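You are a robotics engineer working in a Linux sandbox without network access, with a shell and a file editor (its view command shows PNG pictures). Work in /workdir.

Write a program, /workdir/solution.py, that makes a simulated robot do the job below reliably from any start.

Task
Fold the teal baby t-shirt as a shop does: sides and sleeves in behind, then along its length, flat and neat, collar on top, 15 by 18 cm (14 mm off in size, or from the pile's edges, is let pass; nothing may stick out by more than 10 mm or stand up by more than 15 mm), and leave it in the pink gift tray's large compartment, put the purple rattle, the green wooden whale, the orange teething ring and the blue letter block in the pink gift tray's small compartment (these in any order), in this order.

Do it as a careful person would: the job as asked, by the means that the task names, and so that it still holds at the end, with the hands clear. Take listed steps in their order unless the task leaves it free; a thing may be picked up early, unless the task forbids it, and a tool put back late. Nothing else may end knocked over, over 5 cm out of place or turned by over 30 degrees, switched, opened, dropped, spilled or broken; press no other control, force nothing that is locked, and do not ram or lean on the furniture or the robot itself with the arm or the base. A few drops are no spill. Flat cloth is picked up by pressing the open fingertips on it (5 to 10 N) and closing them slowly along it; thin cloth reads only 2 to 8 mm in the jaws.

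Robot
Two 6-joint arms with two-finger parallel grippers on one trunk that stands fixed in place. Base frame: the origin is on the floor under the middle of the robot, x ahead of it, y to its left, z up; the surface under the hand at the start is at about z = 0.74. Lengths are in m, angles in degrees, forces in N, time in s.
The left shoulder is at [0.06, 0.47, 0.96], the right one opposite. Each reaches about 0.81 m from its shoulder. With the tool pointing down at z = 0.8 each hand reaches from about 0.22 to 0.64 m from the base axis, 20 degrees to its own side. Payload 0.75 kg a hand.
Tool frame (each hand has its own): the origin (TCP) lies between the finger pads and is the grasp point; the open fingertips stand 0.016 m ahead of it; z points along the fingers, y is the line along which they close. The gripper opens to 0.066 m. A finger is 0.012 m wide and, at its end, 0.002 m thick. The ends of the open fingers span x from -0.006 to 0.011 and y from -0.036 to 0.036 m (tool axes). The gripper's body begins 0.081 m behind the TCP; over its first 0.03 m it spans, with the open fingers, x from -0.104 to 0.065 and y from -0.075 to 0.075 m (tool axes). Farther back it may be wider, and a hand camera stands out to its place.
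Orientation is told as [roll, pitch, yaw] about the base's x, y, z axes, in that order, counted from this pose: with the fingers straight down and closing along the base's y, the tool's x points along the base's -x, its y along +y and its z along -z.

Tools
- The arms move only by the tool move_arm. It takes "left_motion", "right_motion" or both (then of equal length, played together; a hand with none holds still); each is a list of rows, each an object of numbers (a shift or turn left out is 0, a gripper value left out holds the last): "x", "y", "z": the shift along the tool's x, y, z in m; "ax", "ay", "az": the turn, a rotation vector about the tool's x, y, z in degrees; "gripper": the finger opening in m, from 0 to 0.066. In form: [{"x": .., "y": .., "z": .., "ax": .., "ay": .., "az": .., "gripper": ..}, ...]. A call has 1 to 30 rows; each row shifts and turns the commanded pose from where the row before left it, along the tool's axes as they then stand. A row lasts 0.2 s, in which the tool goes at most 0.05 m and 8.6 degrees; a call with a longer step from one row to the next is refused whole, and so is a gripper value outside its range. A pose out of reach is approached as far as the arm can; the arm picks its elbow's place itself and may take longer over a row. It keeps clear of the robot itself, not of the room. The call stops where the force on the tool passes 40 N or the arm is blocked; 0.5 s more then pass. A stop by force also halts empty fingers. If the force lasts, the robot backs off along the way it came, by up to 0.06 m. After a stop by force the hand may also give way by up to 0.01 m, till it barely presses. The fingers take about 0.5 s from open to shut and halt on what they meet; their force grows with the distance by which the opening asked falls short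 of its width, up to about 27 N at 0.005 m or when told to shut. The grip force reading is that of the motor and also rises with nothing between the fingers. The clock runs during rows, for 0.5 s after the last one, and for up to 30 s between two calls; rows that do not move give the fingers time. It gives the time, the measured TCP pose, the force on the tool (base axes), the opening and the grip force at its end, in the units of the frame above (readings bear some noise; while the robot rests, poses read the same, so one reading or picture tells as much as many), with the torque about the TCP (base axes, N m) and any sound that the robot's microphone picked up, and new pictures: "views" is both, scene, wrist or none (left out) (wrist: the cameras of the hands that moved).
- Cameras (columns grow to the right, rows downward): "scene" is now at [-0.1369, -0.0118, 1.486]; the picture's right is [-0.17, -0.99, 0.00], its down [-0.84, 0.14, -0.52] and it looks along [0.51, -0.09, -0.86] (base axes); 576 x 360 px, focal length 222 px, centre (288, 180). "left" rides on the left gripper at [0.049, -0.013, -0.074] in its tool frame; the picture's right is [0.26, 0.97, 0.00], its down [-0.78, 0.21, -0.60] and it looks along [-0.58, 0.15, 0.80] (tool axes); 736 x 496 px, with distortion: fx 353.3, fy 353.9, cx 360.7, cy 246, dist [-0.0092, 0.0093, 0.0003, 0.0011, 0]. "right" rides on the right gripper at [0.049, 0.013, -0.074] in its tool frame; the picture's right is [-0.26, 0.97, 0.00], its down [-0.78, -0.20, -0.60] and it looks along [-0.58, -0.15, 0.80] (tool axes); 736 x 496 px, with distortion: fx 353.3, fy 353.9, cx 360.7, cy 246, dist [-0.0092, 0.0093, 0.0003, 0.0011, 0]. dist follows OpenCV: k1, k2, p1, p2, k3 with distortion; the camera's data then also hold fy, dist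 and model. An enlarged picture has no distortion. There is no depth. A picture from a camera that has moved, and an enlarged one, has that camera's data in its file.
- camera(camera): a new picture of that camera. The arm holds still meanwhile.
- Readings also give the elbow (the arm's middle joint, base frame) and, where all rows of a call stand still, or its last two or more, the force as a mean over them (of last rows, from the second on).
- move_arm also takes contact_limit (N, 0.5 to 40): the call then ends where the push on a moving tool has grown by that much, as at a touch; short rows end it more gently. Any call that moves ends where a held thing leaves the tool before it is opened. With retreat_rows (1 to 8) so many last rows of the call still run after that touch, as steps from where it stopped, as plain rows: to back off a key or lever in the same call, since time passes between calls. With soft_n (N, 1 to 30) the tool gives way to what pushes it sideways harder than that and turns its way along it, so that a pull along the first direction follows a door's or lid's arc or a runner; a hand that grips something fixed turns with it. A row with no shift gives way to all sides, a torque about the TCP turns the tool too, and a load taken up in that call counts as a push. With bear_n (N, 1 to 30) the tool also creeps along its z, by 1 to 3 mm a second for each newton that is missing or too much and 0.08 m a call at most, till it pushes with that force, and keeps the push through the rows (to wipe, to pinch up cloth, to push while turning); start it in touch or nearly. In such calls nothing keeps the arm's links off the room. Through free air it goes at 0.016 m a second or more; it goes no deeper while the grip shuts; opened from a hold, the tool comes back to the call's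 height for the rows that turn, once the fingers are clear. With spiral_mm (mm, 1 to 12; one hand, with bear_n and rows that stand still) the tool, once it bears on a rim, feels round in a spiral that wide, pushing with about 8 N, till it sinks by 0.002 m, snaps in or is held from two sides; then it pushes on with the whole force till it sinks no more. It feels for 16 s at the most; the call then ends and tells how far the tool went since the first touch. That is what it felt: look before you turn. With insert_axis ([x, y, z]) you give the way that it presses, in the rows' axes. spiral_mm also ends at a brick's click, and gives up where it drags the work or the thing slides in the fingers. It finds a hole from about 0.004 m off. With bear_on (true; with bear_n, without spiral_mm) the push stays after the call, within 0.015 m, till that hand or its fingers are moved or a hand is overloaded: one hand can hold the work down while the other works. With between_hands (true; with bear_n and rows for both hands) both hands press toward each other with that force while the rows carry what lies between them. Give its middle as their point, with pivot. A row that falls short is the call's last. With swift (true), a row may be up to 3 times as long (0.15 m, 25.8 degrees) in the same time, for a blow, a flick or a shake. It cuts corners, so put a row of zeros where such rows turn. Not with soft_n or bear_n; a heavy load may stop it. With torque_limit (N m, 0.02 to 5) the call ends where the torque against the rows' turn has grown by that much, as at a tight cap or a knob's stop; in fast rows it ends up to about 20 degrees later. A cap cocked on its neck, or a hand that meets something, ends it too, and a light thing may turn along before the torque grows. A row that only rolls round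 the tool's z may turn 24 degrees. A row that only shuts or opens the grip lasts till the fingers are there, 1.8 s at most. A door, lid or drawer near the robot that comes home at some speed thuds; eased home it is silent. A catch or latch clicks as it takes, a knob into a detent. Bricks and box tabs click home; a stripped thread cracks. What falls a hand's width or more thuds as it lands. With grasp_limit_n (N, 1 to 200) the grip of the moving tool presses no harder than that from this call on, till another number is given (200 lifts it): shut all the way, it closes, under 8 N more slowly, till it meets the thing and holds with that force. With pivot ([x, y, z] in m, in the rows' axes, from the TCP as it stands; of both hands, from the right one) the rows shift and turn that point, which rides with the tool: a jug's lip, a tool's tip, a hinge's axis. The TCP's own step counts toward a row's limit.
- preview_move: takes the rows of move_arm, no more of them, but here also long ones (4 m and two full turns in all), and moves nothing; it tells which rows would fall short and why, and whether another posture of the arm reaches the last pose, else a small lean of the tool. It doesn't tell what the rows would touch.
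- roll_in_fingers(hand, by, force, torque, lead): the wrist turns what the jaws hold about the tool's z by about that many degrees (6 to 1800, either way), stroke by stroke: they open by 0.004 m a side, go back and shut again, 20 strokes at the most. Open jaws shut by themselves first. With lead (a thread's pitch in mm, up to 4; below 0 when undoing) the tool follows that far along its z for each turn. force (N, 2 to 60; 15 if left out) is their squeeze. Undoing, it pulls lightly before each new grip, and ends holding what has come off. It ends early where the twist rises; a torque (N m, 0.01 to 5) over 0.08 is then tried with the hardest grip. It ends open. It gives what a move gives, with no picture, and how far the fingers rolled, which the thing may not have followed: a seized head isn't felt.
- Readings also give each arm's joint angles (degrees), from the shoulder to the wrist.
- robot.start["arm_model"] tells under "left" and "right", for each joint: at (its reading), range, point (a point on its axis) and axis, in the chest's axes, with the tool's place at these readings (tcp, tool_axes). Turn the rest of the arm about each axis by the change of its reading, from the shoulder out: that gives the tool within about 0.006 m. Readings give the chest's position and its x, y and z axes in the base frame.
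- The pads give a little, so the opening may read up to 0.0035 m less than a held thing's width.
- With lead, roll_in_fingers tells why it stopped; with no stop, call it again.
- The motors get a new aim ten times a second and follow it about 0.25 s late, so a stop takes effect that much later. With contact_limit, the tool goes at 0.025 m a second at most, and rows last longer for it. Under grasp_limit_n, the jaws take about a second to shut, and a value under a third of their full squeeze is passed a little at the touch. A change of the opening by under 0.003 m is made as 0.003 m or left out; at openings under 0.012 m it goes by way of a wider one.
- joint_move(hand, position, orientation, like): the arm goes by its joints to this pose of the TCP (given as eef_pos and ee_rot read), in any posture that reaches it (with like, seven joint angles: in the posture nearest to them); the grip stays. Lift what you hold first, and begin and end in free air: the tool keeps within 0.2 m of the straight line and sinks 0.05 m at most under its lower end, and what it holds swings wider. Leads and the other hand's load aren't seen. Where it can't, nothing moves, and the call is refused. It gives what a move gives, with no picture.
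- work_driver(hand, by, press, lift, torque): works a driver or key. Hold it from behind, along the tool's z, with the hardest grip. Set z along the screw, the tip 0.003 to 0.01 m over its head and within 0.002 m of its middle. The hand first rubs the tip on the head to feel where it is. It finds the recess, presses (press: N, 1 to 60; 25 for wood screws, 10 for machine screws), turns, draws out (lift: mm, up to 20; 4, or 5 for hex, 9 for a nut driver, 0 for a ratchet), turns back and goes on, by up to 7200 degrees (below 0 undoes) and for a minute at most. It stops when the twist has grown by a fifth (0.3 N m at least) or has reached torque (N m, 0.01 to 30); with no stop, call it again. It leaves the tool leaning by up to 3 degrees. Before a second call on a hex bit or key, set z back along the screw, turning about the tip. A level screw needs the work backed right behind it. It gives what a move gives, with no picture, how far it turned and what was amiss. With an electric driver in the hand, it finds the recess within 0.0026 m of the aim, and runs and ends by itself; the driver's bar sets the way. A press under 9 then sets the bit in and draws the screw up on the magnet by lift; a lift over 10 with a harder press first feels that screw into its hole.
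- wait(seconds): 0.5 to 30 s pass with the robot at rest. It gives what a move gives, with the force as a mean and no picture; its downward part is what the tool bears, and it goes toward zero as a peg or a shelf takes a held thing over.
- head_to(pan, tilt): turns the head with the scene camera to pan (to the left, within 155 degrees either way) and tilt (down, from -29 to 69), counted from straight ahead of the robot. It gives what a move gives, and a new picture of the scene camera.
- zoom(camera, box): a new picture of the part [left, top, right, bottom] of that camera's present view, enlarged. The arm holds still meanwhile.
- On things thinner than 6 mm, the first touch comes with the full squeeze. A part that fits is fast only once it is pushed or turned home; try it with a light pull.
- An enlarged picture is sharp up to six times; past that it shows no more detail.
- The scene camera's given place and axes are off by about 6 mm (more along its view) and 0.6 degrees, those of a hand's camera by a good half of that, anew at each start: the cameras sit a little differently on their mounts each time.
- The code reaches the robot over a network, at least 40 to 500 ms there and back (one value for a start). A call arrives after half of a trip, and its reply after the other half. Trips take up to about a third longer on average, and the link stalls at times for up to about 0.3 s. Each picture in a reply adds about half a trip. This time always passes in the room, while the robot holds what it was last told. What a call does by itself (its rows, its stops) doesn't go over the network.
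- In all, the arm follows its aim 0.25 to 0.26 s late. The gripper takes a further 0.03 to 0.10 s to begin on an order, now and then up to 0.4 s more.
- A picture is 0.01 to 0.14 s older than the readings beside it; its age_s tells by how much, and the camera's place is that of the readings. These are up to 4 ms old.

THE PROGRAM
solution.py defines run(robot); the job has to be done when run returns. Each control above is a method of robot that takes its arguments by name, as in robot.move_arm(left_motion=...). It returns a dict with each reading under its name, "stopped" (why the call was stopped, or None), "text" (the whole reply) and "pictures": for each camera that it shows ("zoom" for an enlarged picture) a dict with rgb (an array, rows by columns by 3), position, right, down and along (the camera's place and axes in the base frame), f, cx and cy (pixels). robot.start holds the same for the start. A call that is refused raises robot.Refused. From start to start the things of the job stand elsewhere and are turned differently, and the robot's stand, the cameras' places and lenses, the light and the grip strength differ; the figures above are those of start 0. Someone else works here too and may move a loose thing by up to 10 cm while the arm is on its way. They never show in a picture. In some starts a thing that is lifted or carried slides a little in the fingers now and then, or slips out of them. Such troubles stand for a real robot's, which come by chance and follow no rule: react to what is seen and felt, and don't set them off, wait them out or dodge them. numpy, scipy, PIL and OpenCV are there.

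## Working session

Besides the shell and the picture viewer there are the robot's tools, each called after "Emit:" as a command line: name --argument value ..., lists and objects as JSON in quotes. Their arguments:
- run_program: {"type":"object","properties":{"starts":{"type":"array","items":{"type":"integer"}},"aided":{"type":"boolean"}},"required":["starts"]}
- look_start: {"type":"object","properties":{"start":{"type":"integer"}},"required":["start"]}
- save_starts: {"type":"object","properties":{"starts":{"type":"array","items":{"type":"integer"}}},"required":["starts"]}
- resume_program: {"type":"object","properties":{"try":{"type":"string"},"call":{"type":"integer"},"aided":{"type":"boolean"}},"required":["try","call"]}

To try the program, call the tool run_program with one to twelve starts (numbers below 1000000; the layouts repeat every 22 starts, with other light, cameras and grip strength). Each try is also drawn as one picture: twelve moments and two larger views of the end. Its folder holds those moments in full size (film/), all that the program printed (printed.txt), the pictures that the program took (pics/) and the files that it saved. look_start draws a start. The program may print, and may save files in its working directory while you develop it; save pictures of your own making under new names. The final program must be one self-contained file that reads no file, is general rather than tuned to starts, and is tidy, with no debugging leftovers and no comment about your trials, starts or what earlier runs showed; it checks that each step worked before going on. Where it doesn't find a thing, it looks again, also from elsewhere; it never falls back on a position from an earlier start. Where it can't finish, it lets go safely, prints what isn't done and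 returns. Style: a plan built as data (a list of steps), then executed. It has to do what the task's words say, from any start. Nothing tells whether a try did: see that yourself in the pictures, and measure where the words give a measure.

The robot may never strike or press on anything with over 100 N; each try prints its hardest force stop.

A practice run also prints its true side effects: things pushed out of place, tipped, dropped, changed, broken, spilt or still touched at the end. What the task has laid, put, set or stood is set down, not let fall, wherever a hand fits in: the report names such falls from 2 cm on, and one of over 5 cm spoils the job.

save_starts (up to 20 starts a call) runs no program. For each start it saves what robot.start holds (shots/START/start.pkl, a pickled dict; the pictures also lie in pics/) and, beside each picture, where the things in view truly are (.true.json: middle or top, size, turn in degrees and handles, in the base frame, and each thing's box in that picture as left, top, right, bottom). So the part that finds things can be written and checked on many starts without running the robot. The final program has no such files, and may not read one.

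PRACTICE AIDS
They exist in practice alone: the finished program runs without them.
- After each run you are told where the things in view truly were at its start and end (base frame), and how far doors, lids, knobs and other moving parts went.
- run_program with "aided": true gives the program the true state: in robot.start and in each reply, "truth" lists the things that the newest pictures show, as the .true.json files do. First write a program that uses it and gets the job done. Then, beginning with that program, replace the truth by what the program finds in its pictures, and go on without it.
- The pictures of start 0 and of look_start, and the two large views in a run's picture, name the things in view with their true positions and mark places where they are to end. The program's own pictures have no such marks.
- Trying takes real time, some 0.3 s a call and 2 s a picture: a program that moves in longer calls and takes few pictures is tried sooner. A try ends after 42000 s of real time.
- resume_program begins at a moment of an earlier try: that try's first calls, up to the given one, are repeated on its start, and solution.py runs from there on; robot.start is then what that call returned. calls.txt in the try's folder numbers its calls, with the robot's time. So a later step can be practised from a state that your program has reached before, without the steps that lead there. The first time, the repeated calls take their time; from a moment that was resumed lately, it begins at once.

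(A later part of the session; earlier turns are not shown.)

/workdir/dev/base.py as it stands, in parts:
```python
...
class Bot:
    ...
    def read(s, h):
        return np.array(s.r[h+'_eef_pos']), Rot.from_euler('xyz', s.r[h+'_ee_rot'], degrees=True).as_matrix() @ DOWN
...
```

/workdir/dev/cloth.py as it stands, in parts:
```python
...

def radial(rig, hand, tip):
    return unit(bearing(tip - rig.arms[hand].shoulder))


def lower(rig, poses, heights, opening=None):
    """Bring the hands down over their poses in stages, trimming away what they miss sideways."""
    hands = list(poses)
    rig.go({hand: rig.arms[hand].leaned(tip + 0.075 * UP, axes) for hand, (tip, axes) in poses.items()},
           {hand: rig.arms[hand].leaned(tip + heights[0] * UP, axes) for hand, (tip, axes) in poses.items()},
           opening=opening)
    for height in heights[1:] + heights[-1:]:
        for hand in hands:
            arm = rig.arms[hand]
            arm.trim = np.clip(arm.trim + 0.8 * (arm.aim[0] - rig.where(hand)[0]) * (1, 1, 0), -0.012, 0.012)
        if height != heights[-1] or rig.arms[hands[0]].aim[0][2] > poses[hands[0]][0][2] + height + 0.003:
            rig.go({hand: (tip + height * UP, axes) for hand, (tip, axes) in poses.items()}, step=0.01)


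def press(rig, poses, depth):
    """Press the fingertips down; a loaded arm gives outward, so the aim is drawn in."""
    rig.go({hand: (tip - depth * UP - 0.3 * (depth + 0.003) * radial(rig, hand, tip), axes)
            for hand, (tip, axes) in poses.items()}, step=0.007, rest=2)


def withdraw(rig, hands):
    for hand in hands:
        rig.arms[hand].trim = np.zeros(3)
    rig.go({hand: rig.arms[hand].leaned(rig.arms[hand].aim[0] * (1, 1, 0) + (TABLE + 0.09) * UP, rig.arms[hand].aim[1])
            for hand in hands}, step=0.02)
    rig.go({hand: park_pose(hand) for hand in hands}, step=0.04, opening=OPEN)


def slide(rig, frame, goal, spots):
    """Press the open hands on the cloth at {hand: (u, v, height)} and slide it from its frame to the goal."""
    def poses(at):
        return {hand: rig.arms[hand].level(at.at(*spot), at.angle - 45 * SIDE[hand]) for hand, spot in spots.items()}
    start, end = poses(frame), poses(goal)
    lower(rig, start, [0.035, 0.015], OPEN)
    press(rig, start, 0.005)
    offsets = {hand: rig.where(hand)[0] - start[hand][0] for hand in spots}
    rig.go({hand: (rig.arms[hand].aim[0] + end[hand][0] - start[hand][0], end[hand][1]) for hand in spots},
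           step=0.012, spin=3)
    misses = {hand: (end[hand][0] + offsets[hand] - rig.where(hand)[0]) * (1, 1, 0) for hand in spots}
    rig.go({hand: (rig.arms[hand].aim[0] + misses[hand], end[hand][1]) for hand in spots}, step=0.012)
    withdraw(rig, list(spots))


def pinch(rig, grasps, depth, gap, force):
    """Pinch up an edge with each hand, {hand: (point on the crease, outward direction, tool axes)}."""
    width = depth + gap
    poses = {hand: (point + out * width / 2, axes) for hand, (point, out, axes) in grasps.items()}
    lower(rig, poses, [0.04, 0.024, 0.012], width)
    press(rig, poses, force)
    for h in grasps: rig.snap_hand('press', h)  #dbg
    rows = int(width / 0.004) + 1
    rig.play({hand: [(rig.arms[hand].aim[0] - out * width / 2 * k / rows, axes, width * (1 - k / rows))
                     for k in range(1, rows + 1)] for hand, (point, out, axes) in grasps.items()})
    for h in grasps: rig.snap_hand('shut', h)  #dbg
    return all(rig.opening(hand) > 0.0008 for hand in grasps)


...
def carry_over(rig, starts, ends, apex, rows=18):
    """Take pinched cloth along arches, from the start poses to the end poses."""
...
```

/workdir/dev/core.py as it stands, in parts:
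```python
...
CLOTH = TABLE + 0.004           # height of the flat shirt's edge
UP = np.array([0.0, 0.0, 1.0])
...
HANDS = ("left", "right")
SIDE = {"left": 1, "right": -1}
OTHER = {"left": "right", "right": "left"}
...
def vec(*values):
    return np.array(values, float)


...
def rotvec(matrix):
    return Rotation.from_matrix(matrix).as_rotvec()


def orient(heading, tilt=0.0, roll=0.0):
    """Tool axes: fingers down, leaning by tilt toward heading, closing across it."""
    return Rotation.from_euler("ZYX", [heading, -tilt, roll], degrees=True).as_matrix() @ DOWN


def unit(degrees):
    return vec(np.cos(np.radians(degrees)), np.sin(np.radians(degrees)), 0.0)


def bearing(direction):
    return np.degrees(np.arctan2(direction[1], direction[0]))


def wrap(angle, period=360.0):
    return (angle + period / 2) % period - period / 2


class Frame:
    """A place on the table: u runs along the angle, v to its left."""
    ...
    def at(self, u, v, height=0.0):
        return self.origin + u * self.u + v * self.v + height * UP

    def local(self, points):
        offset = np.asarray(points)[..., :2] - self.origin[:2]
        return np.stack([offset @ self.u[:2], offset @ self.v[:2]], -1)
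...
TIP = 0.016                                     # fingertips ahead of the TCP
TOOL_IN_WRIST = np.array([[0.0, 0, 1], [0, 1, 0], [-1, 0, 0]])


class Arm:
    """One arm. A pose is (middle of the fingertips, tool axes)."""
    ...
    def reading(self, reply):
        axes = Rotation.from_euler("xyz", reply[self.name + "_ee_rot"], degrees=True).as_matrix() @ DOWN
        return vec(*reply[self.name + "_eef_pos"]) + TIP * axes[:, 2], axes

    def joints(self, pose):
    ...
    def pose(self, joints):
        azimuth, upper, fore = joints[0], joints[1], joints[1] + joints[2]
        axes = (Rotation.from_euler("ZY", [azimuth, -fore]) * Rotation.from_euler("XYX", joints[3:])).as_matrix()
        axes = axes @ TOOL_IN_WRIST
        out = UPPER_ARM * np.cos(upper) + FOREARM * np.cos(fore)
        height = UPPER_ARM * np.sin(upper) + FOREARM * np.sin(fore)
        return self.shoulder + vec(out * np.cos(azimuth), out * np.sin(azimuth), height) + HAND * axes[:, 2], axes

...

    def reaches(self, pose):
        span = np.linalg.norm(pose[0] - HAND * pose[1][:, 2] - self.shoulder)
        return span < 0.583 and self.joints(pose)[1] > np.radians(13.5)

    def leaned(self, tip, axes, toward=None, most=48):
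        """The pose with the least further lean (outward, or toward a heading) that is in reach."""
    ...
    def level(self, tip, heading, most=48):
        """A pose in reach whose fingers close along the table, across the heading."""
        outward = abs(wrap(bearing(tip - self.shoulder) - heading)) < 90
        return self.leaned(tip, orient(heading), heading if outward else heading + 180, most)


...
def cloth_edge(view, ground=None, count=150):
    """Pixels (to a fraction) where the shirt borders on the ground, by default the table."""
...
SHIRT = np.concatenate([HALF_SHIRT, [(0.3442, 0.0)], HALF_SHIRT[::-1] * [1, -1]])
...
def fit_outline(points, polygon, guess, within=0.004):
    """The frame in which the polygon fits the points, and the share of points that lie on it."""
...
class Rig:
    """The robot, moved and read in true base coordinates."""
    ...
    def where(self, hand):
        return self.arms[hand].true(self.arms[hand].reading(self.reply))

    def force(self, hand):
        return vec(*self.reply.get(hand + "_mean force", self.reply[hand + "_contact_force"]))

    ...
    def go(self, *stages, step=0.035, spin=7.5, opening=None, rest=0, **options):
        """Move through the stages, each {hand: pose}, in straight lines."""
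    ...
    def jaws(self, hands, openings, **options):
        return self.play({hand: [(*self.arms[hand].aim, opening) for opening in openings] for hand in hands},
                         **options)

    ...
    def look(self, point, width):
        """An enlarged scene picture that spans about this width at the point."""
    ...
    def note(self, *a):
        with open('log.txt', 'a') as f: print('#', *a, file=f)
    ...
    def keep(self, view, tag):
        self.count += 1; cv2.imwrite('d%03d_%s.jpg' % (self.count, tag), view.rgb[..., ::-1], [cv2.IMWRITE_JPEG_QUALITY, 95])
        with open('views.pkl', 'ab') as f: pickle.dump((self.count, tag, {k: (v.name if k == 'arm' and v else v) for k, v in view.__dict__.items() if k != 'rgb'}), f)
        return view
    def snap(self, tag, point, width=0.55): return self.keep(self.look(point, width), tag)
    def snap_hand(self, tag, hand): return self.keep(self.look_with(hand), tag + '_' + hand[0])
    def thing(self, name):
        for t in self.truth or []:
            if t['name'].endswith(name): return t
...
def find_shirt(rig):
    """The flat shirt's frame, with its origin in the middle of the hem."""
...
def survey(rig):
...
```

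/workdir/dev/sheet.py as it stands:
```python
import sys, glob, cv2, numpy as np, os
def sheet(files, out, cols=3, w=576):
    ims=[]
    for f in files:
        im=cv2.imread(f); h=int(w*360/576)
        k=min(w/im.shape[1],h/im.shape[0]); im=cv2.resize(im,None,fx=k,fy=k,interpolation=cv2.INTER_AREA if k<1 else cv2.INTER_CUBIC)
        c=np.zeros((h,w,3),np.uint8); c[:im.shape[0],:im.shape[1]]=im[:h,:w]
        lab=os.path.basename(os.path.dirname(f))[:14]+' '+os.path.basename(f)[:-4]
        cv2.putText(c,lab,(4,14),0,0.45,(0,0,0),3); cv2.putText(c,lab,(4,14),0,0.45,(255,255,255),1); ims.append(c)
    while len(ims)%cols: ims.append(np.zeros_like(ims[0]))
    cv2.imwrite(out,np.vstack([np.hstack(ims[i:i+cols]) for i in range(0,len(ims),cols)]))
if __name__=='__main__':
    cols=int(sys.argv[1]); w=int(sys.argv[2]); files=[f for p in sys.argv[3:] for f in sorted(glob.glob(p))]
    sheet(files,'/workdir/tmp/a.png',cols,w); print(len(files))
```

```bash
cd /workdir; python3 dev/sheet.py 6 320 'runs/009_start22/d*press*' 'runs/009_start22/d*shut*' 'runs/009_start22/d*end_r*' 'runs/009_start22/d*done*' 'runs/009_start44/d*press*' 'runs/009_start44/d*shut*' 'runs/009_start44/d*end_r*' 'runs/009_start44/d*done*' 'runs/009_start66/d*press*' 'runs/009_start66/d*shut*' 'runs/009_start66/d*end_r*' 'runs/009_start66/d*done*' 'runs/009_start88/d*press*' 'runs/009_start88/d*shut*' 'runs/009_start88/d*end_r*' 'runs/009_start88/d*done*' 'runs/009_start110/d*press*' 'runs/009_start110/d*shut*' 'runs/009_start110/d*end_r*' 'runs/009_start110/d*done*' 'runs/009_start132/d*press*' 'runs/009_start132/d*shut*' 'runs/009_start132/d*end_r*' 'runs/009_start132/d*done*'; sed -n '16,60p' runs/009_start22/log.txt | cut -c1-250; for k in 44 66 88 110 132; do echo $k; grep -E '^(press|pinch|# goal|#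 left|# right)' runs/009_start$k/log.txt | tail -5| cut -c1-220; done
```

```text
36
lower     w34 t43.8 | l [430 107 781] e[1 3 2] r[1 0 1] F[-4  5  2] o65.9 g0 | r [439 -75 786] e[3 1 7] r[ 1  0 -1] F[ 0 -1  2] o65.9 g0 
lower     w35 t45.1 | l [430 105 759] e[1 1 0] r[0 0 0] F[-5  5  2] o65.9 g0 | r [438 -76 766] e[3 0 7] r[ 1  0 -1] F[ 0 -2  3] o65.9 g0 
press     w42 t46.8 | l [431 104 744] e[ 4 -2  5] r[ 0 -1  1] F[ 2 -1  5] o65.9 g0 | r [435 -77 746] e[1 0 7] r[ 1  0 -1] F[ 1 -1  4] o65.9 g0 
slide     w57 t48.1 | l [438  87 744] e[4 1 5] r[ 0 -1  0] F[-8 10  6] o65.9 g0 | r [453 -93 744] e[-5  3  5] r[1 0 0] F[-8 -8  4] o65.9 g0 
slide     w65 t49.0 | l [440  86 744] e[6 3 5] r[ 0 -1  1] F[-8 10  7] o65.9 g0 | r [459 -94 744] e[-7  4  5] r[1 0 0] F[-9 -8  3] o65.9 g0 
withdraw  w72 t50.7 | l [430  89 813] e[ -3   6 -17] r[2 1 0] F[ 0  1 -5] o65.9 g0 | r [462 -99 815] e[ -3  -1 -15] r[-1  1  0] F[ 1  2 -4] o65.9 g0 
withdraw  w73 t53.5 | l [304 459 971] e[ 4 -1  1] r[0 0 0] F[6 0 1] o65.9 g0 | r [ 303 -457  969] e[ 3  3 -1] r[1 0 0] F[6 0 0] o65.9 g0 
# goal Frame(0.2797, -0.0284, 8.0) got Frame(0.2751, -0.0226, 6.9) [[0.298, -0.155, 0.742], [0.26, 0.111, 0.744], [0.515, 0.222, 0.743], [0.568, -0.192, 0.742]]
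# left [0.488 0.189 0.74 ] [ 0.513 -0.019  0.752] tilts 20 26
# right [0.294 0.103 0.74 ] [0.305 0.018 0.752] tilts 15 15
lower     w76 t58.2 | l [480 200 781] e[-1  3  1] r[0 0 0] F[-6  6  2] o22.1 g0 | r [289 111 781] e[ 1 -1  1] r[0 0 0] F[ -4 -14   1] o22.4 g0 
lower     w77 t59.4 | l [482 199 765] e[0 2 1] r[0 0 0] F[-5  5  3] o22.1 g0 | r [289 112 766] e[1 0 2] r[0 0 0] F[ -4 -12   3] o22.4 g0 
lower     w78 t60.5 | l [481 198 753] e[0 0 1] r[0 0 0] F[-7  6  2] o22.1 g0 | r [290 112 752] e[1 0 0] r[0 0 0] F[ -4 -13   3] o22.4 g0 
press     w90 t62.4 | l [488 193 746] e[11 -7 18] r[-1 -2  0] F[-5  4 20] o21.6 g0 | r [292 117 744] e[ 5  9 16] r[ 1 -1  0] F[ 2  7 13] o22.6 g1 
pinch     w114 t64.9 | l [495 186 746] e[11 -6 18] r[ 0 -2  0] F[-8  8 20] o2.1 g33 | r [296 112 744] e[ 3 13 16] r[ 2 -1  0] F[ 3 13 10] o0.0 g2 
carry_ove w133 t67.0 | l [488 191 749] e[ -1   3 -11] r[1 1 0] F[ 5 -4 -5] o1.9 g33 | r [295 101 745] e[ 1 -1 -8] r[-1  0  0] F[-2 -6 -1] o0.0 g0 
carry_ove w161 t71.1 | l [516 -16 752] e[3 3 0] r[1 0 0] F[-10  12   5] o1.9 g33 | r [305  17 750] e[ 0 -1 -2] r[-1  0  0] F[ 1  4 -1] o0.0 g0 
fold_side w180 t73.5 | l [516 -17 751] e[ 2  2 -1] r[1 0 0] F[-9 12  3] o23.8 g0 | r [306  18 750] e[ 1 -1 -2] r[0 0 0] F[ 2  7 -1] o24.0 g0 
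withdraw  w194 t75.8 | l [514 -14 810] e[  1   5 -20] r[2 1 0] F[  9 -13  -4] o23.8 g0 | r [303  15 815] e[ -1  -4 -15] r[-1  0  0] F[ 1  2 -5] o24.0 g0 
withdraw  w196 t79.2 | l [304 458 967] e[ 4 -2 -3] r[ 0 -1  0] F[6 0 1] o65.8 g0 | r [ 299 -458  964] e[-1  2 -6] r[1 0 0] F[ 2  1 -5] o65.9 g0 
# {'name': 'teal baby t-shirt', 'centre': [0.455, -0.012, 0.744], 'corners': [[0.29, -0.146, 0.742], [0.566, -0.184, 0.742], [0.591, 0.106, 0.749], [0.264, 0.07, 0.743]], 'top_z': 0.765, 'own_corners': [[0.29, -0.146, 0.742], [0.268, 0.05, 0.747], [0
44
# goal Frame(0.2797, -0.0284, 8.0) got Frame(0.2776, -0.0252, 7.2) [[0.298, -0.157, 0.742], [0.26, 0.109, 0.744], [0.515, 0.221, 0.743], [0.571, -0.193, 0.742]]
# left [0.489 0.187 0.74 ] [ 0.516 -0.021  0.752] tilts 20 27
# right [0.29  0.098 0.74 ] [0.301 0.016 0.752] tilts 11 0
press     w87 t60.5 | l [490 190 748] e[12 -8 20] r[-1 -2  0] F[-2  0 18] o21.4 g0 | r [290 111 745] e[ 3  7 17] r[ 1 -1  0] F[ 3  8 13] o22.1 g0 
pinch     w106 t62.8 | l [497 183 749] e[11 -7 21] r[-1 -2  0] F[-9  7 21] o2.4 g16 | r [289 104 743] e[ 1 10 15] r[ 2 -1  0] F[ 4 12  9] o1.7 g0 
66
# goal Frame(0.2955, -0.0284, 8.0) got Frame(0.2928, -0.0307, 8.0) [[0.312, -0.16, 0.742], [0.277, 0.106, 0.745], [0.528, 0.217, 0.743], [0.59, -0.196, 0.742]]
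# left [0.504 0.182 0.74 ] [ 0.532 -0.02   0.752] tilts 20 30
# right [0.299 0.093 0.74 ] [0.311 0.009 0.752] tilts 10 10
press     w79 t57.0 | l [503 188 746] e[11 -6 18] r[-1 -1  0] F[-6  4 18] o24.6 g0 | r [293 104 743] e[ 4  6 15] r[ 1 -1  0] F[ 3  9 12] o24.9 g0 
pinch     w96 t59.2 | l [511 179 746] e[11 -6 18] r[-1 -2  0] F[-9  7 17] o2.4 g26 | r [296  99 743] e[-1 10 15] r[ 2 -1  0] F[ 4 13 10] o3.6 g3 
88
# goal Frame(0.2797, -0.0284, 8.0) got Frame(0.2753, -0.0228, 7.4) [[0.297, -0.154, 0.742], [0.258, 0.112, 0.744], [0.513, 0.224, 0.743], [0.569, -0.19, 0.742]]
# left [0.487 0.19  0.74 ] [ 0.514 -0.017  0.752] tilts 20 25
# right [0.294 0.103 0.74 ] [0.305 0.018 0.752] tilts 15 15
press     w98 t72.4 | l [483 197 747] e[ 7 -4 19] r[ 0 -1  0] F[-12   5  31] o24.5 g7 | r [288 113 743] e[ 2  5 15] r[ 1 -1  0] F[-2  0 14] o21.5 g0 
pinch     w117 t74.7 | l [482 198 747] e[0 0 0] r[0 0 0] F[ 3 -3  5] o19.8 g0 | r [286 114 743] e[0 0 0] r[0 0 0] F[2 9 2] o18.1 g0 stopped in row 1 (left hand): the force on the tool passed its limit at 51 N (the readin
110
# goal Frame(0.2797, -0.0284, 8.0) got Frame(0.2745, -0.0170, 5.8) [[0.292, -0.147, 0.742], [0.266, 0.121, 0.743], [0.519, 0.222, 0.743], [0.563, -0.193, 0.741]]
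# left [0.492 0.19  0.74 ] [ 0.513 -0.018  0.752] tilts 0 25
# right [0.296 0.108 0.74 ] [0.305 0.023 0.752] tilts 17 17
press     w90 t68.5 | l [490 196 745] e[ 9 -6 17] r[-1 -2  0] F[ 2 -1 16] o21.5 g0 | r [294 122 744] e[ 5  9 16] r[ 1 -1  0] F[ 2  7 12] o22.1 g0 
pinch     w116 t71.5 | l [495 190 745] e[ 7 -2 17] r[-1 -1  0] F[-9  7 18] o4.3 g3 | r [296 117 744] e[ 2 13 16] r[ 2 -1  0] F[ 5 14  9] o2.0 g18 
132
# goal Frame(0.2797, -0.0284, 8.0) got Frame(0.2772, -0.0258, 7.5) [[0.299, -0.157, 0.742], [0.26, 0.109, 0.744], [0.516, 0.221, 0.742], [0.568, -0.193, 0.741]]
# left [0.493 0.182 0.74 ] [ 0.518 -0.014  0.752] tilts 20 25
# right [0.299 0.094 0.74 ] [0.309 0.022 0.752] tilts 12 12
press     w79 t56.5 | l [491 190 746] e[11 -5 18] r[-1 -2  0] F[-5  4 18] o28.6 g0 | r [292 108 743] e[ 2  6 15] r[ 1 -1  0] F[ 3  9 12] o29.2 g1 
pinch     w99 t58.9 | l [500 181 747] e[11 -4 19] r[-1 -2  0] F[-9  8 19] o3.1 g31 | r [295 101 744] e[-2 11 16] r[ 2 -1  0] F[ 4 14 10] o2.0 g32 
```

View /workdir/tmp/a.png

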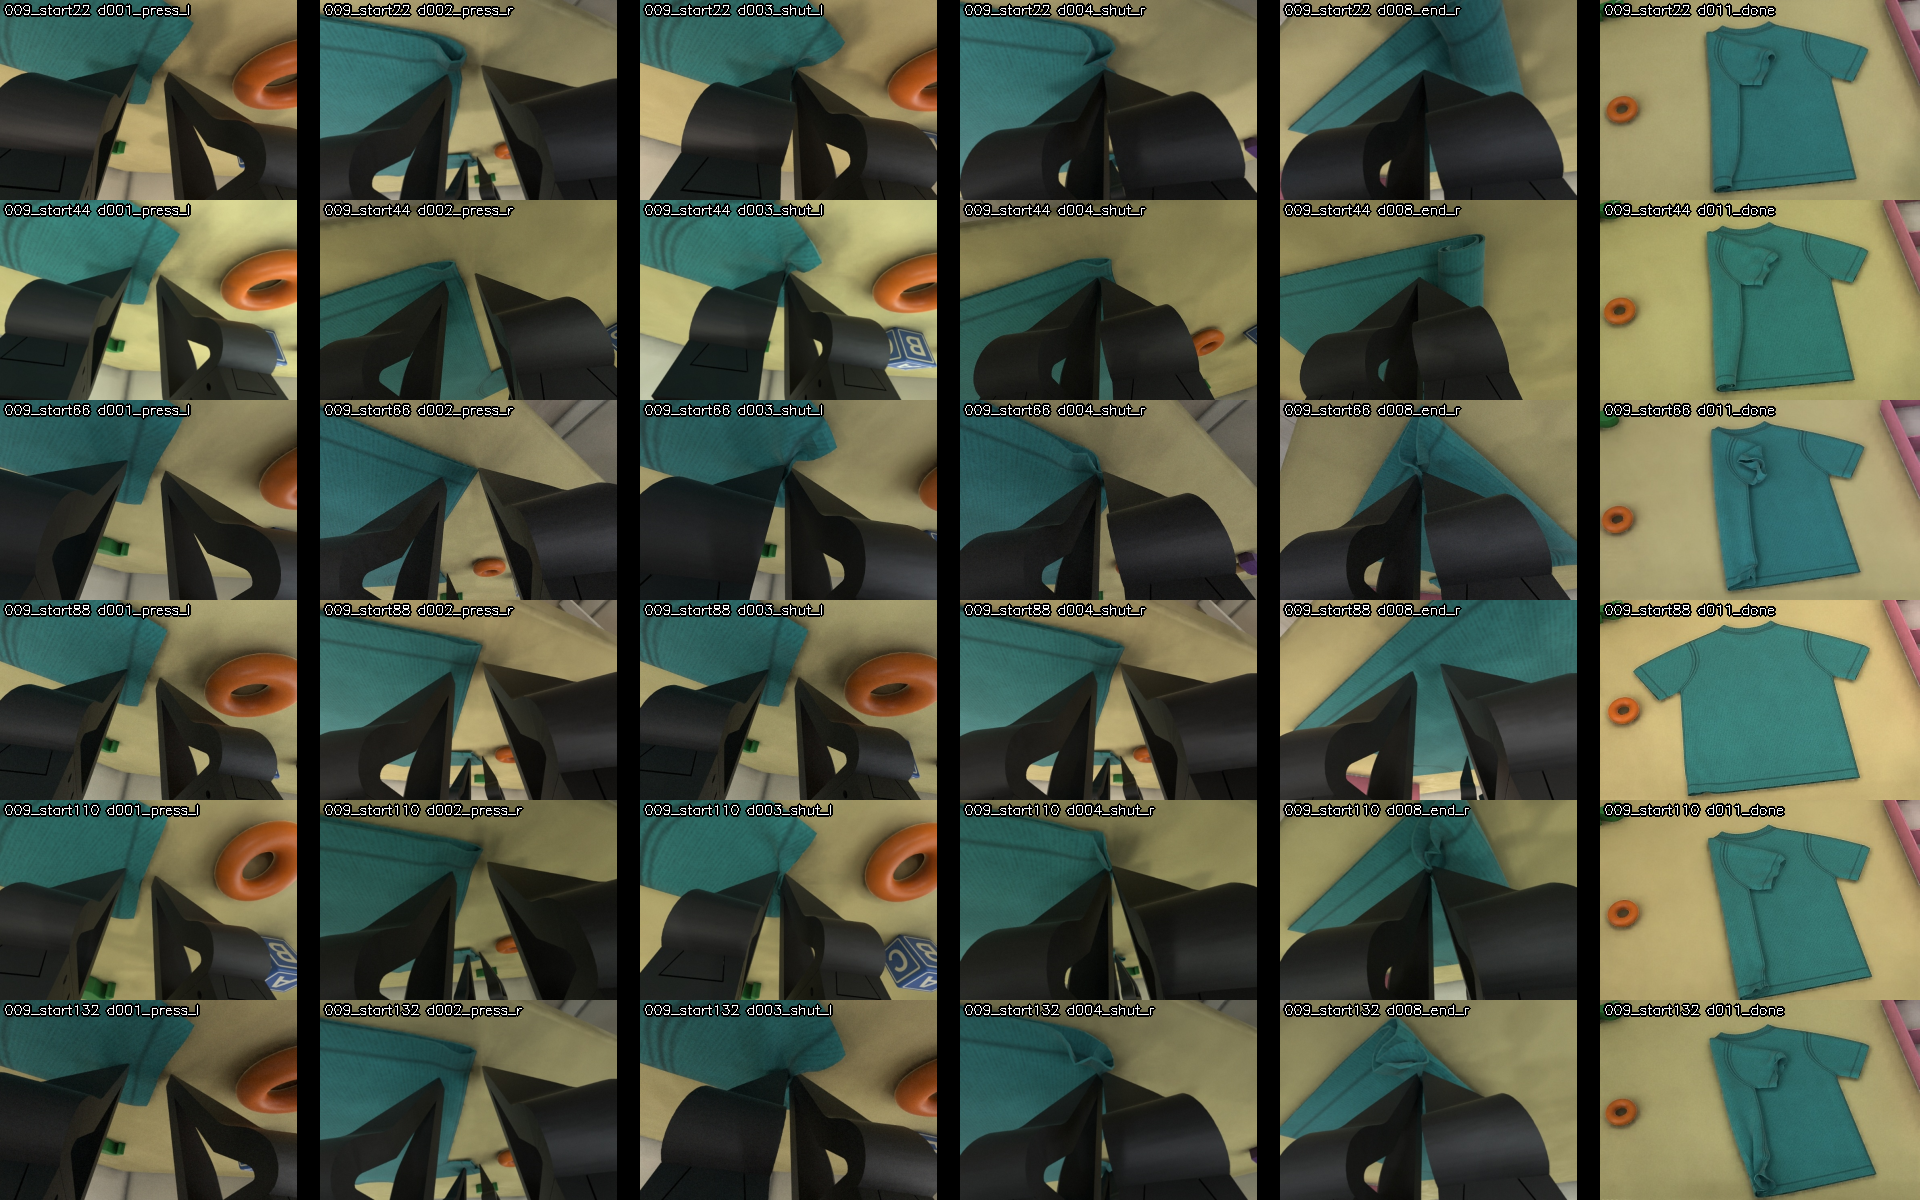

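```bash
cd /workdir && python3 dev/sheet.py 3 640 'runs/009_start110/d*shut_r*' 'runs/009_start110/d*end_r*' 'runs/009_start110/d*open_r*' 'runs/009_start110/d*shut_l*' 'runs/009_start110/d*end_l*' 'runs/009_start110/d*done*'; grep "^# {" runs/009_start110/log.txt
```

```text
6
# {'name': 'teal baby t-shirt', 'centre': [0.45, -0.025, 0.744], 'corners': [[0.294, -0.168, 0.742], [0.569, -0.188, 0.742], [0.585, 0.099, 0.745], [0.254, 0.035, 0.752]], 'top_z': 0.759, 'own_corners': [[0.294, -0.168, 0.742], [0.274, -0.002, 0.749], [0.535, -0.033, 0.756], [0.569, -0.188, 0.742]], 'lies_open': 0.79, 'neck': [0.602, 0.03, 0.742]}
```

View /workdir/tmp/a.png

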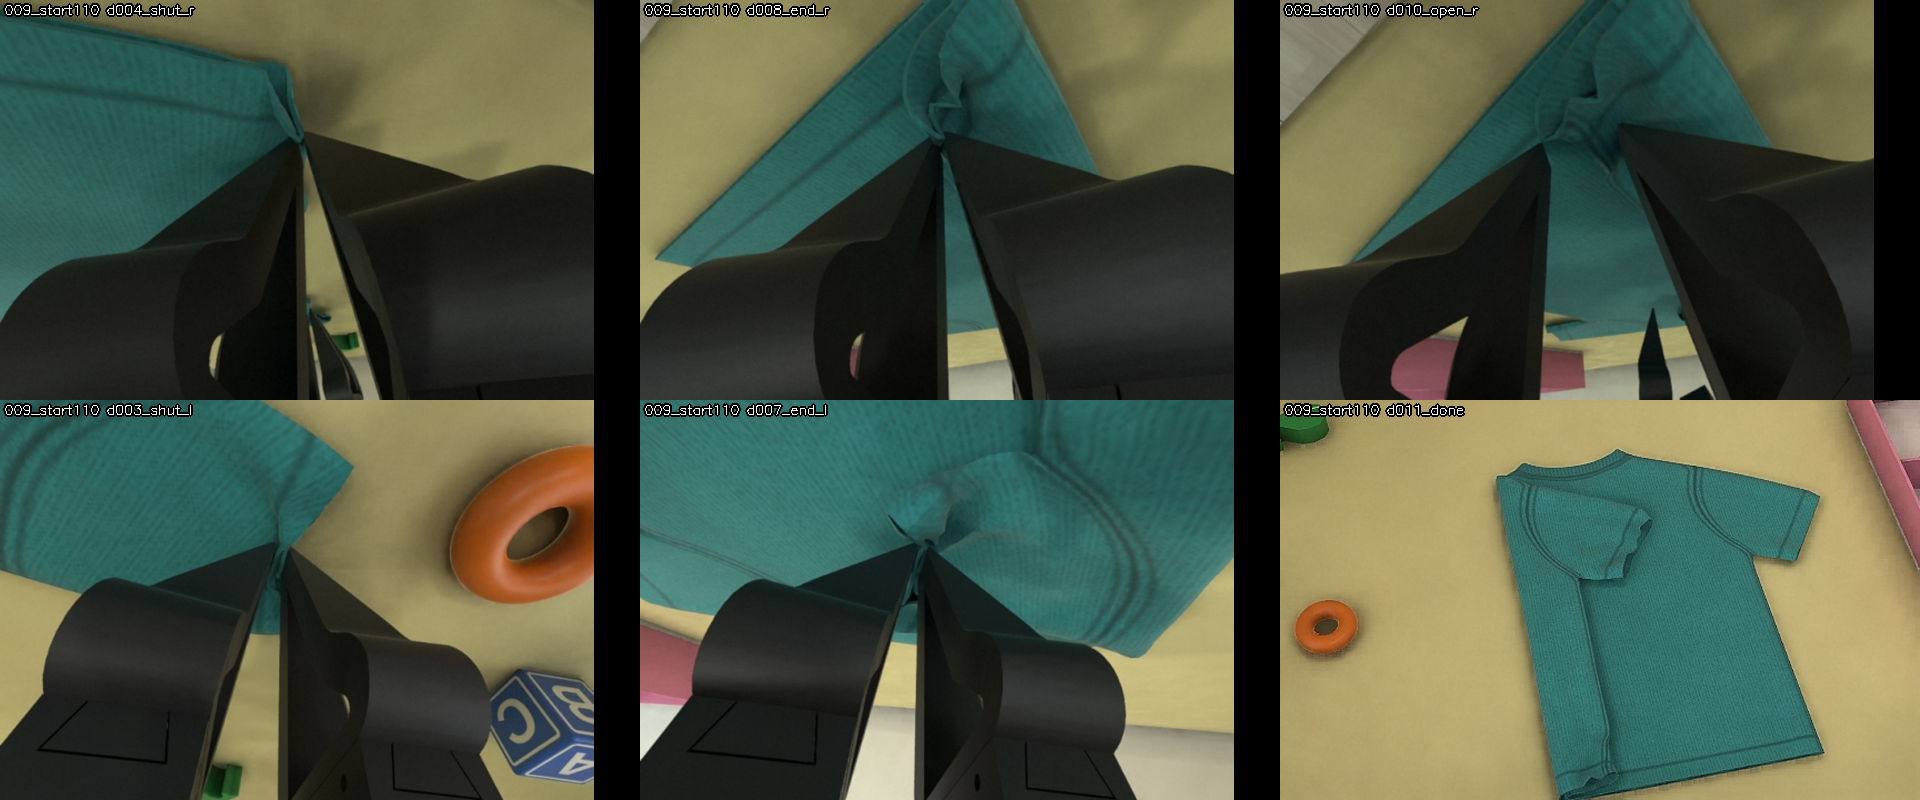

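```bash
cd /workdir && cat > dev/an6.py <<'EOF'
import sys, pickle, glob, numpy as np
exec(open('/workdir/dev/core.py').read())
def load(f):
    out=[]
    with open(f,'rb') as fh:
        while True:
            try: out.append(pickle.load(fh))
            except EOFError: return out
st = pickle.load(open('/workdir/shots/0/start.pkl','rb'))
def jac(arm, q):
    p0,R0 = arm.pose(q); p0 = p0 - TIP*R0[:,2]; J=np.zeros((6,6))
    for i in range(6):
        d=np.zeros(6); d[i]=1e-5; p,R=arm.pose(q+d); p = p - TIP*R[:,2]
        J[:3,i]=(p-p0)/1e-5; J[3:,i]=rotvec(R@R0.T)/1e-5
    return J
if __name__ == '__main__':
  D=[];T=[];N=[]
  for f in sorted(glob.glob('/workdir/runs/009_*/trace.pkl')):
    for name, r, arms, _ in load(f):
        if r['stopped']: continue
        for h in HANDS:
            arm = Arm(h, st); q = arm.joints(arm.reading(r)); qc = arm.joints(arms[h][0])
            w = np.concatenate([r[h+'_contact_force'], r[h+'_wrist_torque']])
            D.append(wrap(qc-q, 2*np.pi)); T.append(-jac(arm,q).T@w); N.append(name)
  D=np.array(D);T=np.array(T);N=np.array(N)
  for i in range(6):
    ok = abs(D[:,i])<0.2
    k,b = np.polyfit(D[ok,i],T[ok,i],1); res=T[ok,i]-k*D[ok,i]-b
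    free = np.isin(N,['survey','lower','withdraw'])&ok
    print(i,'k %.1f b %.3f res %.3f sdT %.3f'%(k,b,res.std(),T[ok,i].std()),'free dq deg pct',np.round(np.degrees(np.percentile(D[free,i],[3,25,50,75,97])),2), 'free T', np.round(np.percentile(T[free,i],[3,25,50,75,97]),2), 'press dq', np.round(np.degrees(np.percentile(D[N=='press',i],[5,50,95])),2))
  print([k for k in r.keys()])
EOF
python3 dev/an6.py
```

```text
0 k 27.8 b -0.093 res 0.424 sdT 0.459 free dq deg pct [-0.51 -0.09  0.06  0.27  0.99] free T [-0.71 -0.16 -0.02  0.15  0.85] press dq [-0.75  0.1   0.47]
1 k 94.2 b -0.594 res 2.032 sdT 2.357 free dq deg pct [-0.79 -0.31  0.08  0.46  1.78] free T [-1.39 -0.15  0.12  0.62  2.41] press dq [-1.61 -0.47 -0.08]
2 k 86.8 b 0.052 res 2.098 sdT 2.313 free dq deg pct [-0.92 -0.23  0.12  0.42  0.94] free T [-2.77 -1.63 -0.67  1.95  3.52] press dq [-2.23 -0.95 -0.33]
3 k 4.8 b 0.019 res 0.167 sdT 0.173 free dq deg pct [-1.06 -0.64 -0.16  0.32  0.73] free T [-0.2  -0.08 -0.    0.09  0.31] press dq [-0.65 -0.17  0.66]
4 k 66.9 b -0.057 res 1.461 sdT 1.590 free dq deg pct [-0.78 -0.39  0.13  0.36  0.95] free T [-2.81 -1.5   0.54  1.11  2.35] press dq [-1.85 -0.75 -0.18]
5 k 2.4 b 0.002 res 0.046 sdT 0.050 free dq deg pct [-0.58 -0.11  0.12  0.5   1.09] free T [-0.06 -0.02  0.    0.03  0.08] press dq [-0.51  0.18  0.77]
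['stopped', 'text', 'time', 'left_eef_pos', 'left_ee_rot', 'left_contact_force', 'left_wrist_torque', 'left_opening', 'left_grasp_force', 'left_joint angles', 'left_elbow', 'right_eef_pos', 'right_ee_rot', 'right_contact_force', 'right_wrist_torque', 'right_opening', 'right_grasp_force', 'right_joint angles', 'right_elbow', "left joints allow a turn about the tool's z of", "right joints allow a turn about the tool's z of", 'chest position', 'chest axes', 'head pan, tilt', 'stops so far']
```

```bash
cd /workdir && cat > dev/an7.py <<'EOF'
exec(open('/workdir/dev/an6.py').read().split("if __name__")[0])
np.set_printoptions(linewidth=200, suppress=True)
for f in ['/workdir/runs/009_start110/trace.pkl']:
    for name, r, arms, _ in load(f)[12:]:
        for h in HANDS[:1]:
            arm = Arm(h, st); q = arm.joints(arm.reading(r)); qc = arm.joints(arms[h][0])
            w = np.concatenate([r[h+'_contact_force'], r[h+'_wrist_torque']])
            print('%-10s'%name[:10], np.round(np.degrees(wrap(qc-q,2*np.pi)),2), np.round(-jac(arm,q).T@w,2), np.round(np.degrees(q)), w)
EOF
python3 dev/an7.py
```

```text
survey     [ 0.03 -0.05  0.3   0.63  0.08 -0.13] [ 0.07  0.27 -0.5   0.1   0.75 -0.01] [  -2.   99. -114.   -1.   75.   -2.] [ 2.8  -0.4  -1.6  -0.06 -0.18 -0.01]
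lower      [-0.31  0.03 -0.87  0.12 -0.57  0.4 ] [-0.3  -1.35 -0.52  0.09 -0.23  0.07] [-45.  34. -61.   2.  64.  -1.] [ 0.    0.6   3.   -0.03  0.21  0.08]
lower      [-0.37 -0.03 -1.05  0.07 -0.72  0.24] [-0.29 -0.85 -0.8   0.09  0.15  0.11] [-45.  32. -62.   2.  61.  -1.] [ 1.6  -1.1   1.4   0.07  0.25  0.12]
press      [-0.2  -0.41 -0.71  0.01 -0.56  0.25] [-0.39 -2.89 -2.21 -0.01  0.46  0.07] [-45.  31. -64.   2.  58.  -1.] [ 2.9  -2.    4.7   0.08  0.23  0.08]
slide      [-0.59 -0.6  -0.26 -0.28 -0.36  0.34] [-0.65 -1.51  2.19  0.12 -2.18  0.09] [-46.  28. -57.   2.  62.  -8.] [-8.1   9.6   7.   -0.44 -0.04  0.08]
slide      [-1.   -0.49 -0.49 -0.25 -0.51  0.7 ] [-1.34 -2.44  1.59  0.05 -2.13  0.19] [-46.  28. -57.   2.  62.  -9.] [-6.9  10.    8.6  -0.48  0.06  0.18]
withdraw   [ 0.13  1.73  0.09 -0.32  0.16  0.02] [ 0.48  2.41  1.24  0.08  0.2  -0.06] [-47.  33. -53.   2.  73.  -8.] [-0.9  -0.2  -4.9  -0.11 -0.23 -0.07]
withdraw   [-0.37  0.53 -0.52  0.58  0.29 -0.51] [ 0.16 -0.31 -2.07 -0.03  1.39 -0.03] [  -2.   99. -114.    2.   76.   -1.] [ 5.7  -0.6   0.8   0.07 -0.25 -0.04]
lower      [ 0.01 -0.48  0.13  0.22 -0.46  0.06] [-0.32  0.41  1.82 -0.03 -1.36  0.  ] [-33.  38. -68.   2.  61. -69.] [-4.4   3.5   1.5   0.08  0.23  0.01]
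lower      [ 0.08 -0.41  0.08  0.18 -0.44  0.1 ] [-0.24  0.12  1.81  0.05 -1.49  0.05] [-33.  36. -68.   2.  60. -69.] [-4.9   3.5   2.5   0.09  0.27  0.06]
lower      [ 0.08 -0.42 -0.08  0.24 -0.43  0.11] [ 0.31 -0.99  0.63  0.2  -1.    0.02] [-33.  34. -68.   2.  58. -69.] [-3.5   1.4   3.9   0.06  0.25  0.03]
press      [ 0.08 -1.44 -0.99  0.19 -0.42  0.1 ] [ 0.37 -9.28 -5.3   0.25  0.51  0.03] [-33.  34. -68.   2.  54. -69.] [ 2.   -2.2  17.5  -0.14  0.22  0.03]
pinch      [-0.12 -1.77 -0.32  0.09 -0.38  0.01] [-0.57 -7.4  -0.88 -0.09 -1.9  -0.01] [-33.  32. -66.   2.  56. -69.] [-8.6   6.8  18.3  -0.29 -0.13 -0.02]
carry_over [-0.28  1.05  0.8   0.22  0.53  0.02] [-0.26  2.49  1.25  0.02  0.17  0.05] [-33.  32. -65.   2.  60. -69.] [-0.3   0.7  -5.2  -0.18 -0.18  0.04]
carry_over [-0.2   0.2  -0.85 -0.2  -1.27  0.47] [-1.1   0.12  2.83  0.02 -2.93  0.08] [-50.  14. -32.  15.  52. -30.] [-9.8  12.6   5.    0.16  0.2   0.13]
fold_side  [-0.17  0.31 -0.93 -0.11 -0.92 -0.27] [-0.63 -0.67  1.61 -0.02 -1.97  0.03] [-50.  14. -32.  15.  52. -29.] [-7.3   9.1   4.7   0.06  0.09  0.04]
fold_side  [-0.14  0.28 -0.79  0.14 -0.85 -0.67] [-1.1   2.29  3.62  0.07 -3.13  0.02] [-54.   9. -20.  15.  59. -30.] [-10.6   15.2    1.6   -0.23  -0.07  -0.07]
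withdraw   [-0.12  1.88 -0.91 -0.17 -0.72  0.06] [ 1.06 -0.9  -3.84 -0.01  3.44  0.  ] [-54.  19. -31.  17.  54. -32.] [ 12.5  -17.3   -2.7    0.18   0.18   0.05]
withdraw   [-0.36 -0.24  0.32  0.47  0.66 -0.45] [ 0.36 -0.27 -2.07  0.17  1.43  0.01] [  -2.   99. -115.    2.   75.   -1.] [ 5.8  -1.6   0.6   0.07 -0.26  0.  ]
```

```bash
cd /workdir && python3 - <<'EOF'
s = open('dev/core.py').read()
s = s.replace('''TOOL_IN_WRIST = np.array([[0.0, 0, 1], [0, 1, 0], [-1, 0, 0]])
''', '''TOOL_IN_WRIST = np.array([[0.0, 0, 1], [0, 1, 0], [-1, 0, 0]])
STIFFNESS = vec(60, 265, 227, 14, 40, 14)       # of the joints, N m per radian
''')
s = s.replace('''    def reaches(self, pose):''', '''    def pushing(self, pose, force):
        """The aim at which the soft joints keep the fingertips at the pose while they push with the force."""
        joints = self.joints(pose)
        levers = np.array([self.pose(joints + step)[0] - self.pose(joints)[0] for step in 1e-5 * np.eye(6)]) / 1e-5
        return self.pose(joints + levers @ force / STIFFNESS)

    def reaches(self, pose):''')
open('dev/core.py','w').write(s)
s = open('dev/cloth.py').read()
a = s.index('def radial'); b = s.index('def withdraw')
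s = s[:a] + '''def lower(rig, poses, heights, opening=None):
    """Bring the hands down over their poses in stages, trimming away what they miss sideways."""
    def above(height):
        return {hand: rig.arms[hand].leaned(tip + height * UP, axes) if height > 0.05 else (tip + height * UP, axes)
                for hand, (tip, axes) in poses.items()}
    rig.go(above(0.075), above(heights[0]), opening=opening)
    for height in heights[1:]:
        for hand in poses:
            arm = rig.arms[hand]
            arm.trim = np.clip(arm.trim + 0.8 * (arm.aim[0] - rig.where(hand)[0]) * (1, 1, 0), -0.012, 0.012)
        rig.go(above(height), step=0.01)


def press(rig, poses, force):
    rig.go(poses, {hand: rig.arms[hand].pushing(pose, -force * UP) for hand, pose in poses.items()},
           step=0.006, rest=2)


''' + s[b:]
s = s.replace("press(rig, start, 0.005)", "press(rig, start, 4)")
s = s.replace("lower(rig, poses, [0.04, 0.024, 0.012], width)", "lower(rig, poses, [0.036, 0.02, 0.009], width)")
s = s.replace('''[(rig.arms[hand].aim[0] - out * width / 2 * k / rows, axes, width * (1 - k / rows))
                     for k''', '''[(rig.arms[hand].aim[0] - out * width / 2 * k / rows, rig.arms[hand].aim[1], width * (1 - k / rows))
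                     for k''')
s = s.replace('''    rig.go({hand: (rig.arms[hand].aim[0] + end[hand][0] - start[hand][0], end[hand][1]) for hand in spots},
           step=0.012, spin=3)
    misses = {hand: (end[hand][0] + offsets[hand] - rig.where(hand)[0]) * (1, 1, 0) for hand in spots}
    rig.go({hand: (rig.arms[hand].aim[0] + misses[hand], end[hand][1]) for hand in spots}, step=0.012)
''', '''    rig.go(*[{hand: rig.arms[hand].pushing(pose, -4 * UP) for hand, pose in poses(between(frame, goal, k)).items()}
             for k in (1 / 3, 2 / 3, 1)], step=0.012, spin=3)
    misses = {hand: (end[hand][0] + offsets[hand] - rig.where(hand)[0]) * (1, 1, 0) for hand in spots}
    rig.go({hand: (rig.arms[hand].aim[0] + misses[hand], rig.arms[hand].aim[1]) for hand in spots}, step=0.012)
''')
s = s.replace("def slide(", '''def between(first, last, share):
    return Frame(*(first.origin + share * (last.origin - first.origin))[:2],
                 first.angle + share * wrap(last.angle - first.angle))


def slide(''')
s += '''

def find_half(rig, guess, side):
    """The frame of the shirt whose given side is folded in, and that fold's offset at the hem and shoulder."""
    view = rig.look(guess.at(0.17, 0), 0.6)
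    rig.keep(view, 'half')  #dbg
    points, shirt = view.points(cloth_edge(view, count=400), CLOTH), guess
    for _ in range(2):
        shirt, share = fit_outline(points[side * shirt.local(points)[:, 1] < 0.0], SHIRT, shirt, 0.006)
    u, v = shirt.local(points).T
    on_fold = (side * v > 0.03) & (u > 0.02) & (u < 0.3)
    line = np.polyfit(u[on_fold], side * v[on_fold], 1)
    rig.note('half', shirt, round(share, 2), 'fold', np.round(np.polyval(line, [0, 0.06, 0.229, 0.33]), 4))  #dbg
    return shirt, line
'''
open('dev/cloth.py','w').write(s)
EOF
cat > dev/e6.py <<'EOF'

def start_no(): return int(os.getcwd().split('start')[-1])

def fold_side(rig, shirt, hand, P, line=(0, 0.076), under=(0.006, 0.006)):
    s = SIDE[hand]; other = OTHER[hand]; a = shirt.angle; C = shirt.at(0.17, 0)
    grasps, ends = {}, {}
    for h, (u, v), skew, z in ((hand, (0.229, 0.197), 32, under[0]), (other, (P['hu'], 0.1356), 0, under[1])):
        arm = rig.arms[h]
        out = unit(a + s * (90 + skew))
        point = shirt.at(u, s * v, 0.003) - out * P['depth']
        pu, pv = shirt.local(point)
        goal = shirt.at(pu, s * (2 * np.polyval(line, pu) + 0.007) - pv, z + 0.006)
        ends[h] = arm.level(goal, a - s * skew)
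        axes = arm.leaned(point + 0.01 * out, orient(a + s * skew), bearing(point - arm.shoulder) - s * 35 * (h == other))[1]
        grasps[h] = point, out, axes
        rig.note(h, np.round(point, 3), np.round(goal, 3), 'tilts', round(np.degrees(np.arccos(-axes[2, 2]))), round(np.degrees(np.arccos(-ends[h][1][2, 2]))))
    ok = pinch(rig, grasps, P['depth'], P['gap'], P['press'])
    carry_over(rig, {h: (g[0], g[2]) for h, g in grasps.items()}, ends, P['apex'])
    for h in grasps: rig.snap_hand('end', h)
    rig.jaws(grasps, [0.012, 0.024, 0.024])
    if P['sweep']:
        rig.go({h: (rig.arms[h].aim[0] + 0.035 * unit(a - s * (90 + (32 if h == hand else 0))) + 0.004 * UP, rig.arms[h].aim[1]) for h in grasps}, step=0.01)
    withdraw(rig, HANDS)

def work_frame(s, hu, ang=14, x=0.258, y=0.076):
    p = vec(x, s * y, 0) - Frame(0, 0, s * ang).at(hu, s * 0.13)
    return Frame(p[0], p[1], s * ang)

def run(robot):
    rig = Rig(robot); k = start_no() // 22
    shirt = survey(rig)
    P = dict(depth=0.016, gap=0.006, press=10, hu=0.055, sweep=0, apex=0.7)
    P.update({1: {}, 2: dict(depth=0.022), 3: dict(press=6), 4: dict(press=14), 5: dict(sweep=1), 6: dict(depth=0.012, sweep=1), 7: dict(depth=0.024, gap=-0.003), 8: dict(hu=0.035, apex=0.9)}[k])
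    goal = work_frame(1, P['hu'])
    slide(rig, shirt, goal, {h: (0.17, 0.09 * SIDE[h], 0.004) for h in HANDS})
    shirt = find_shirt(rig); rig.note('goal', goal, 'got', shirt)
    fold_side(rig, shirt, 'left', P)
    shirt, line = find_half(rig, shirt, 1); rig.note(rig.thing('shirt'))
    goal = work_frame(-1, P['hu'])
    slide(rig, shirt, goal, {'left': (0.2, 0.04, 0.010), 'right': (0.1, -0.085, 0.004)})
    shirt, line = find_half(rig, goal, 1); rig.note('goal', goal)
    fold_side(rig, shirt, 'right', P, np.array([0, 0.152]) - line, (0.014, 0.006))
    rig.snap('done', shirt.at(0.17, 0), 0.6); rig.note(rig.thing('shirt'))
EOF
cat dev/core.py dev/cloth.py dev/e6.py > solution.py; python3 -c "import ast;ast.parse(open('solution.py').read())"
```

```text
(no output)
```

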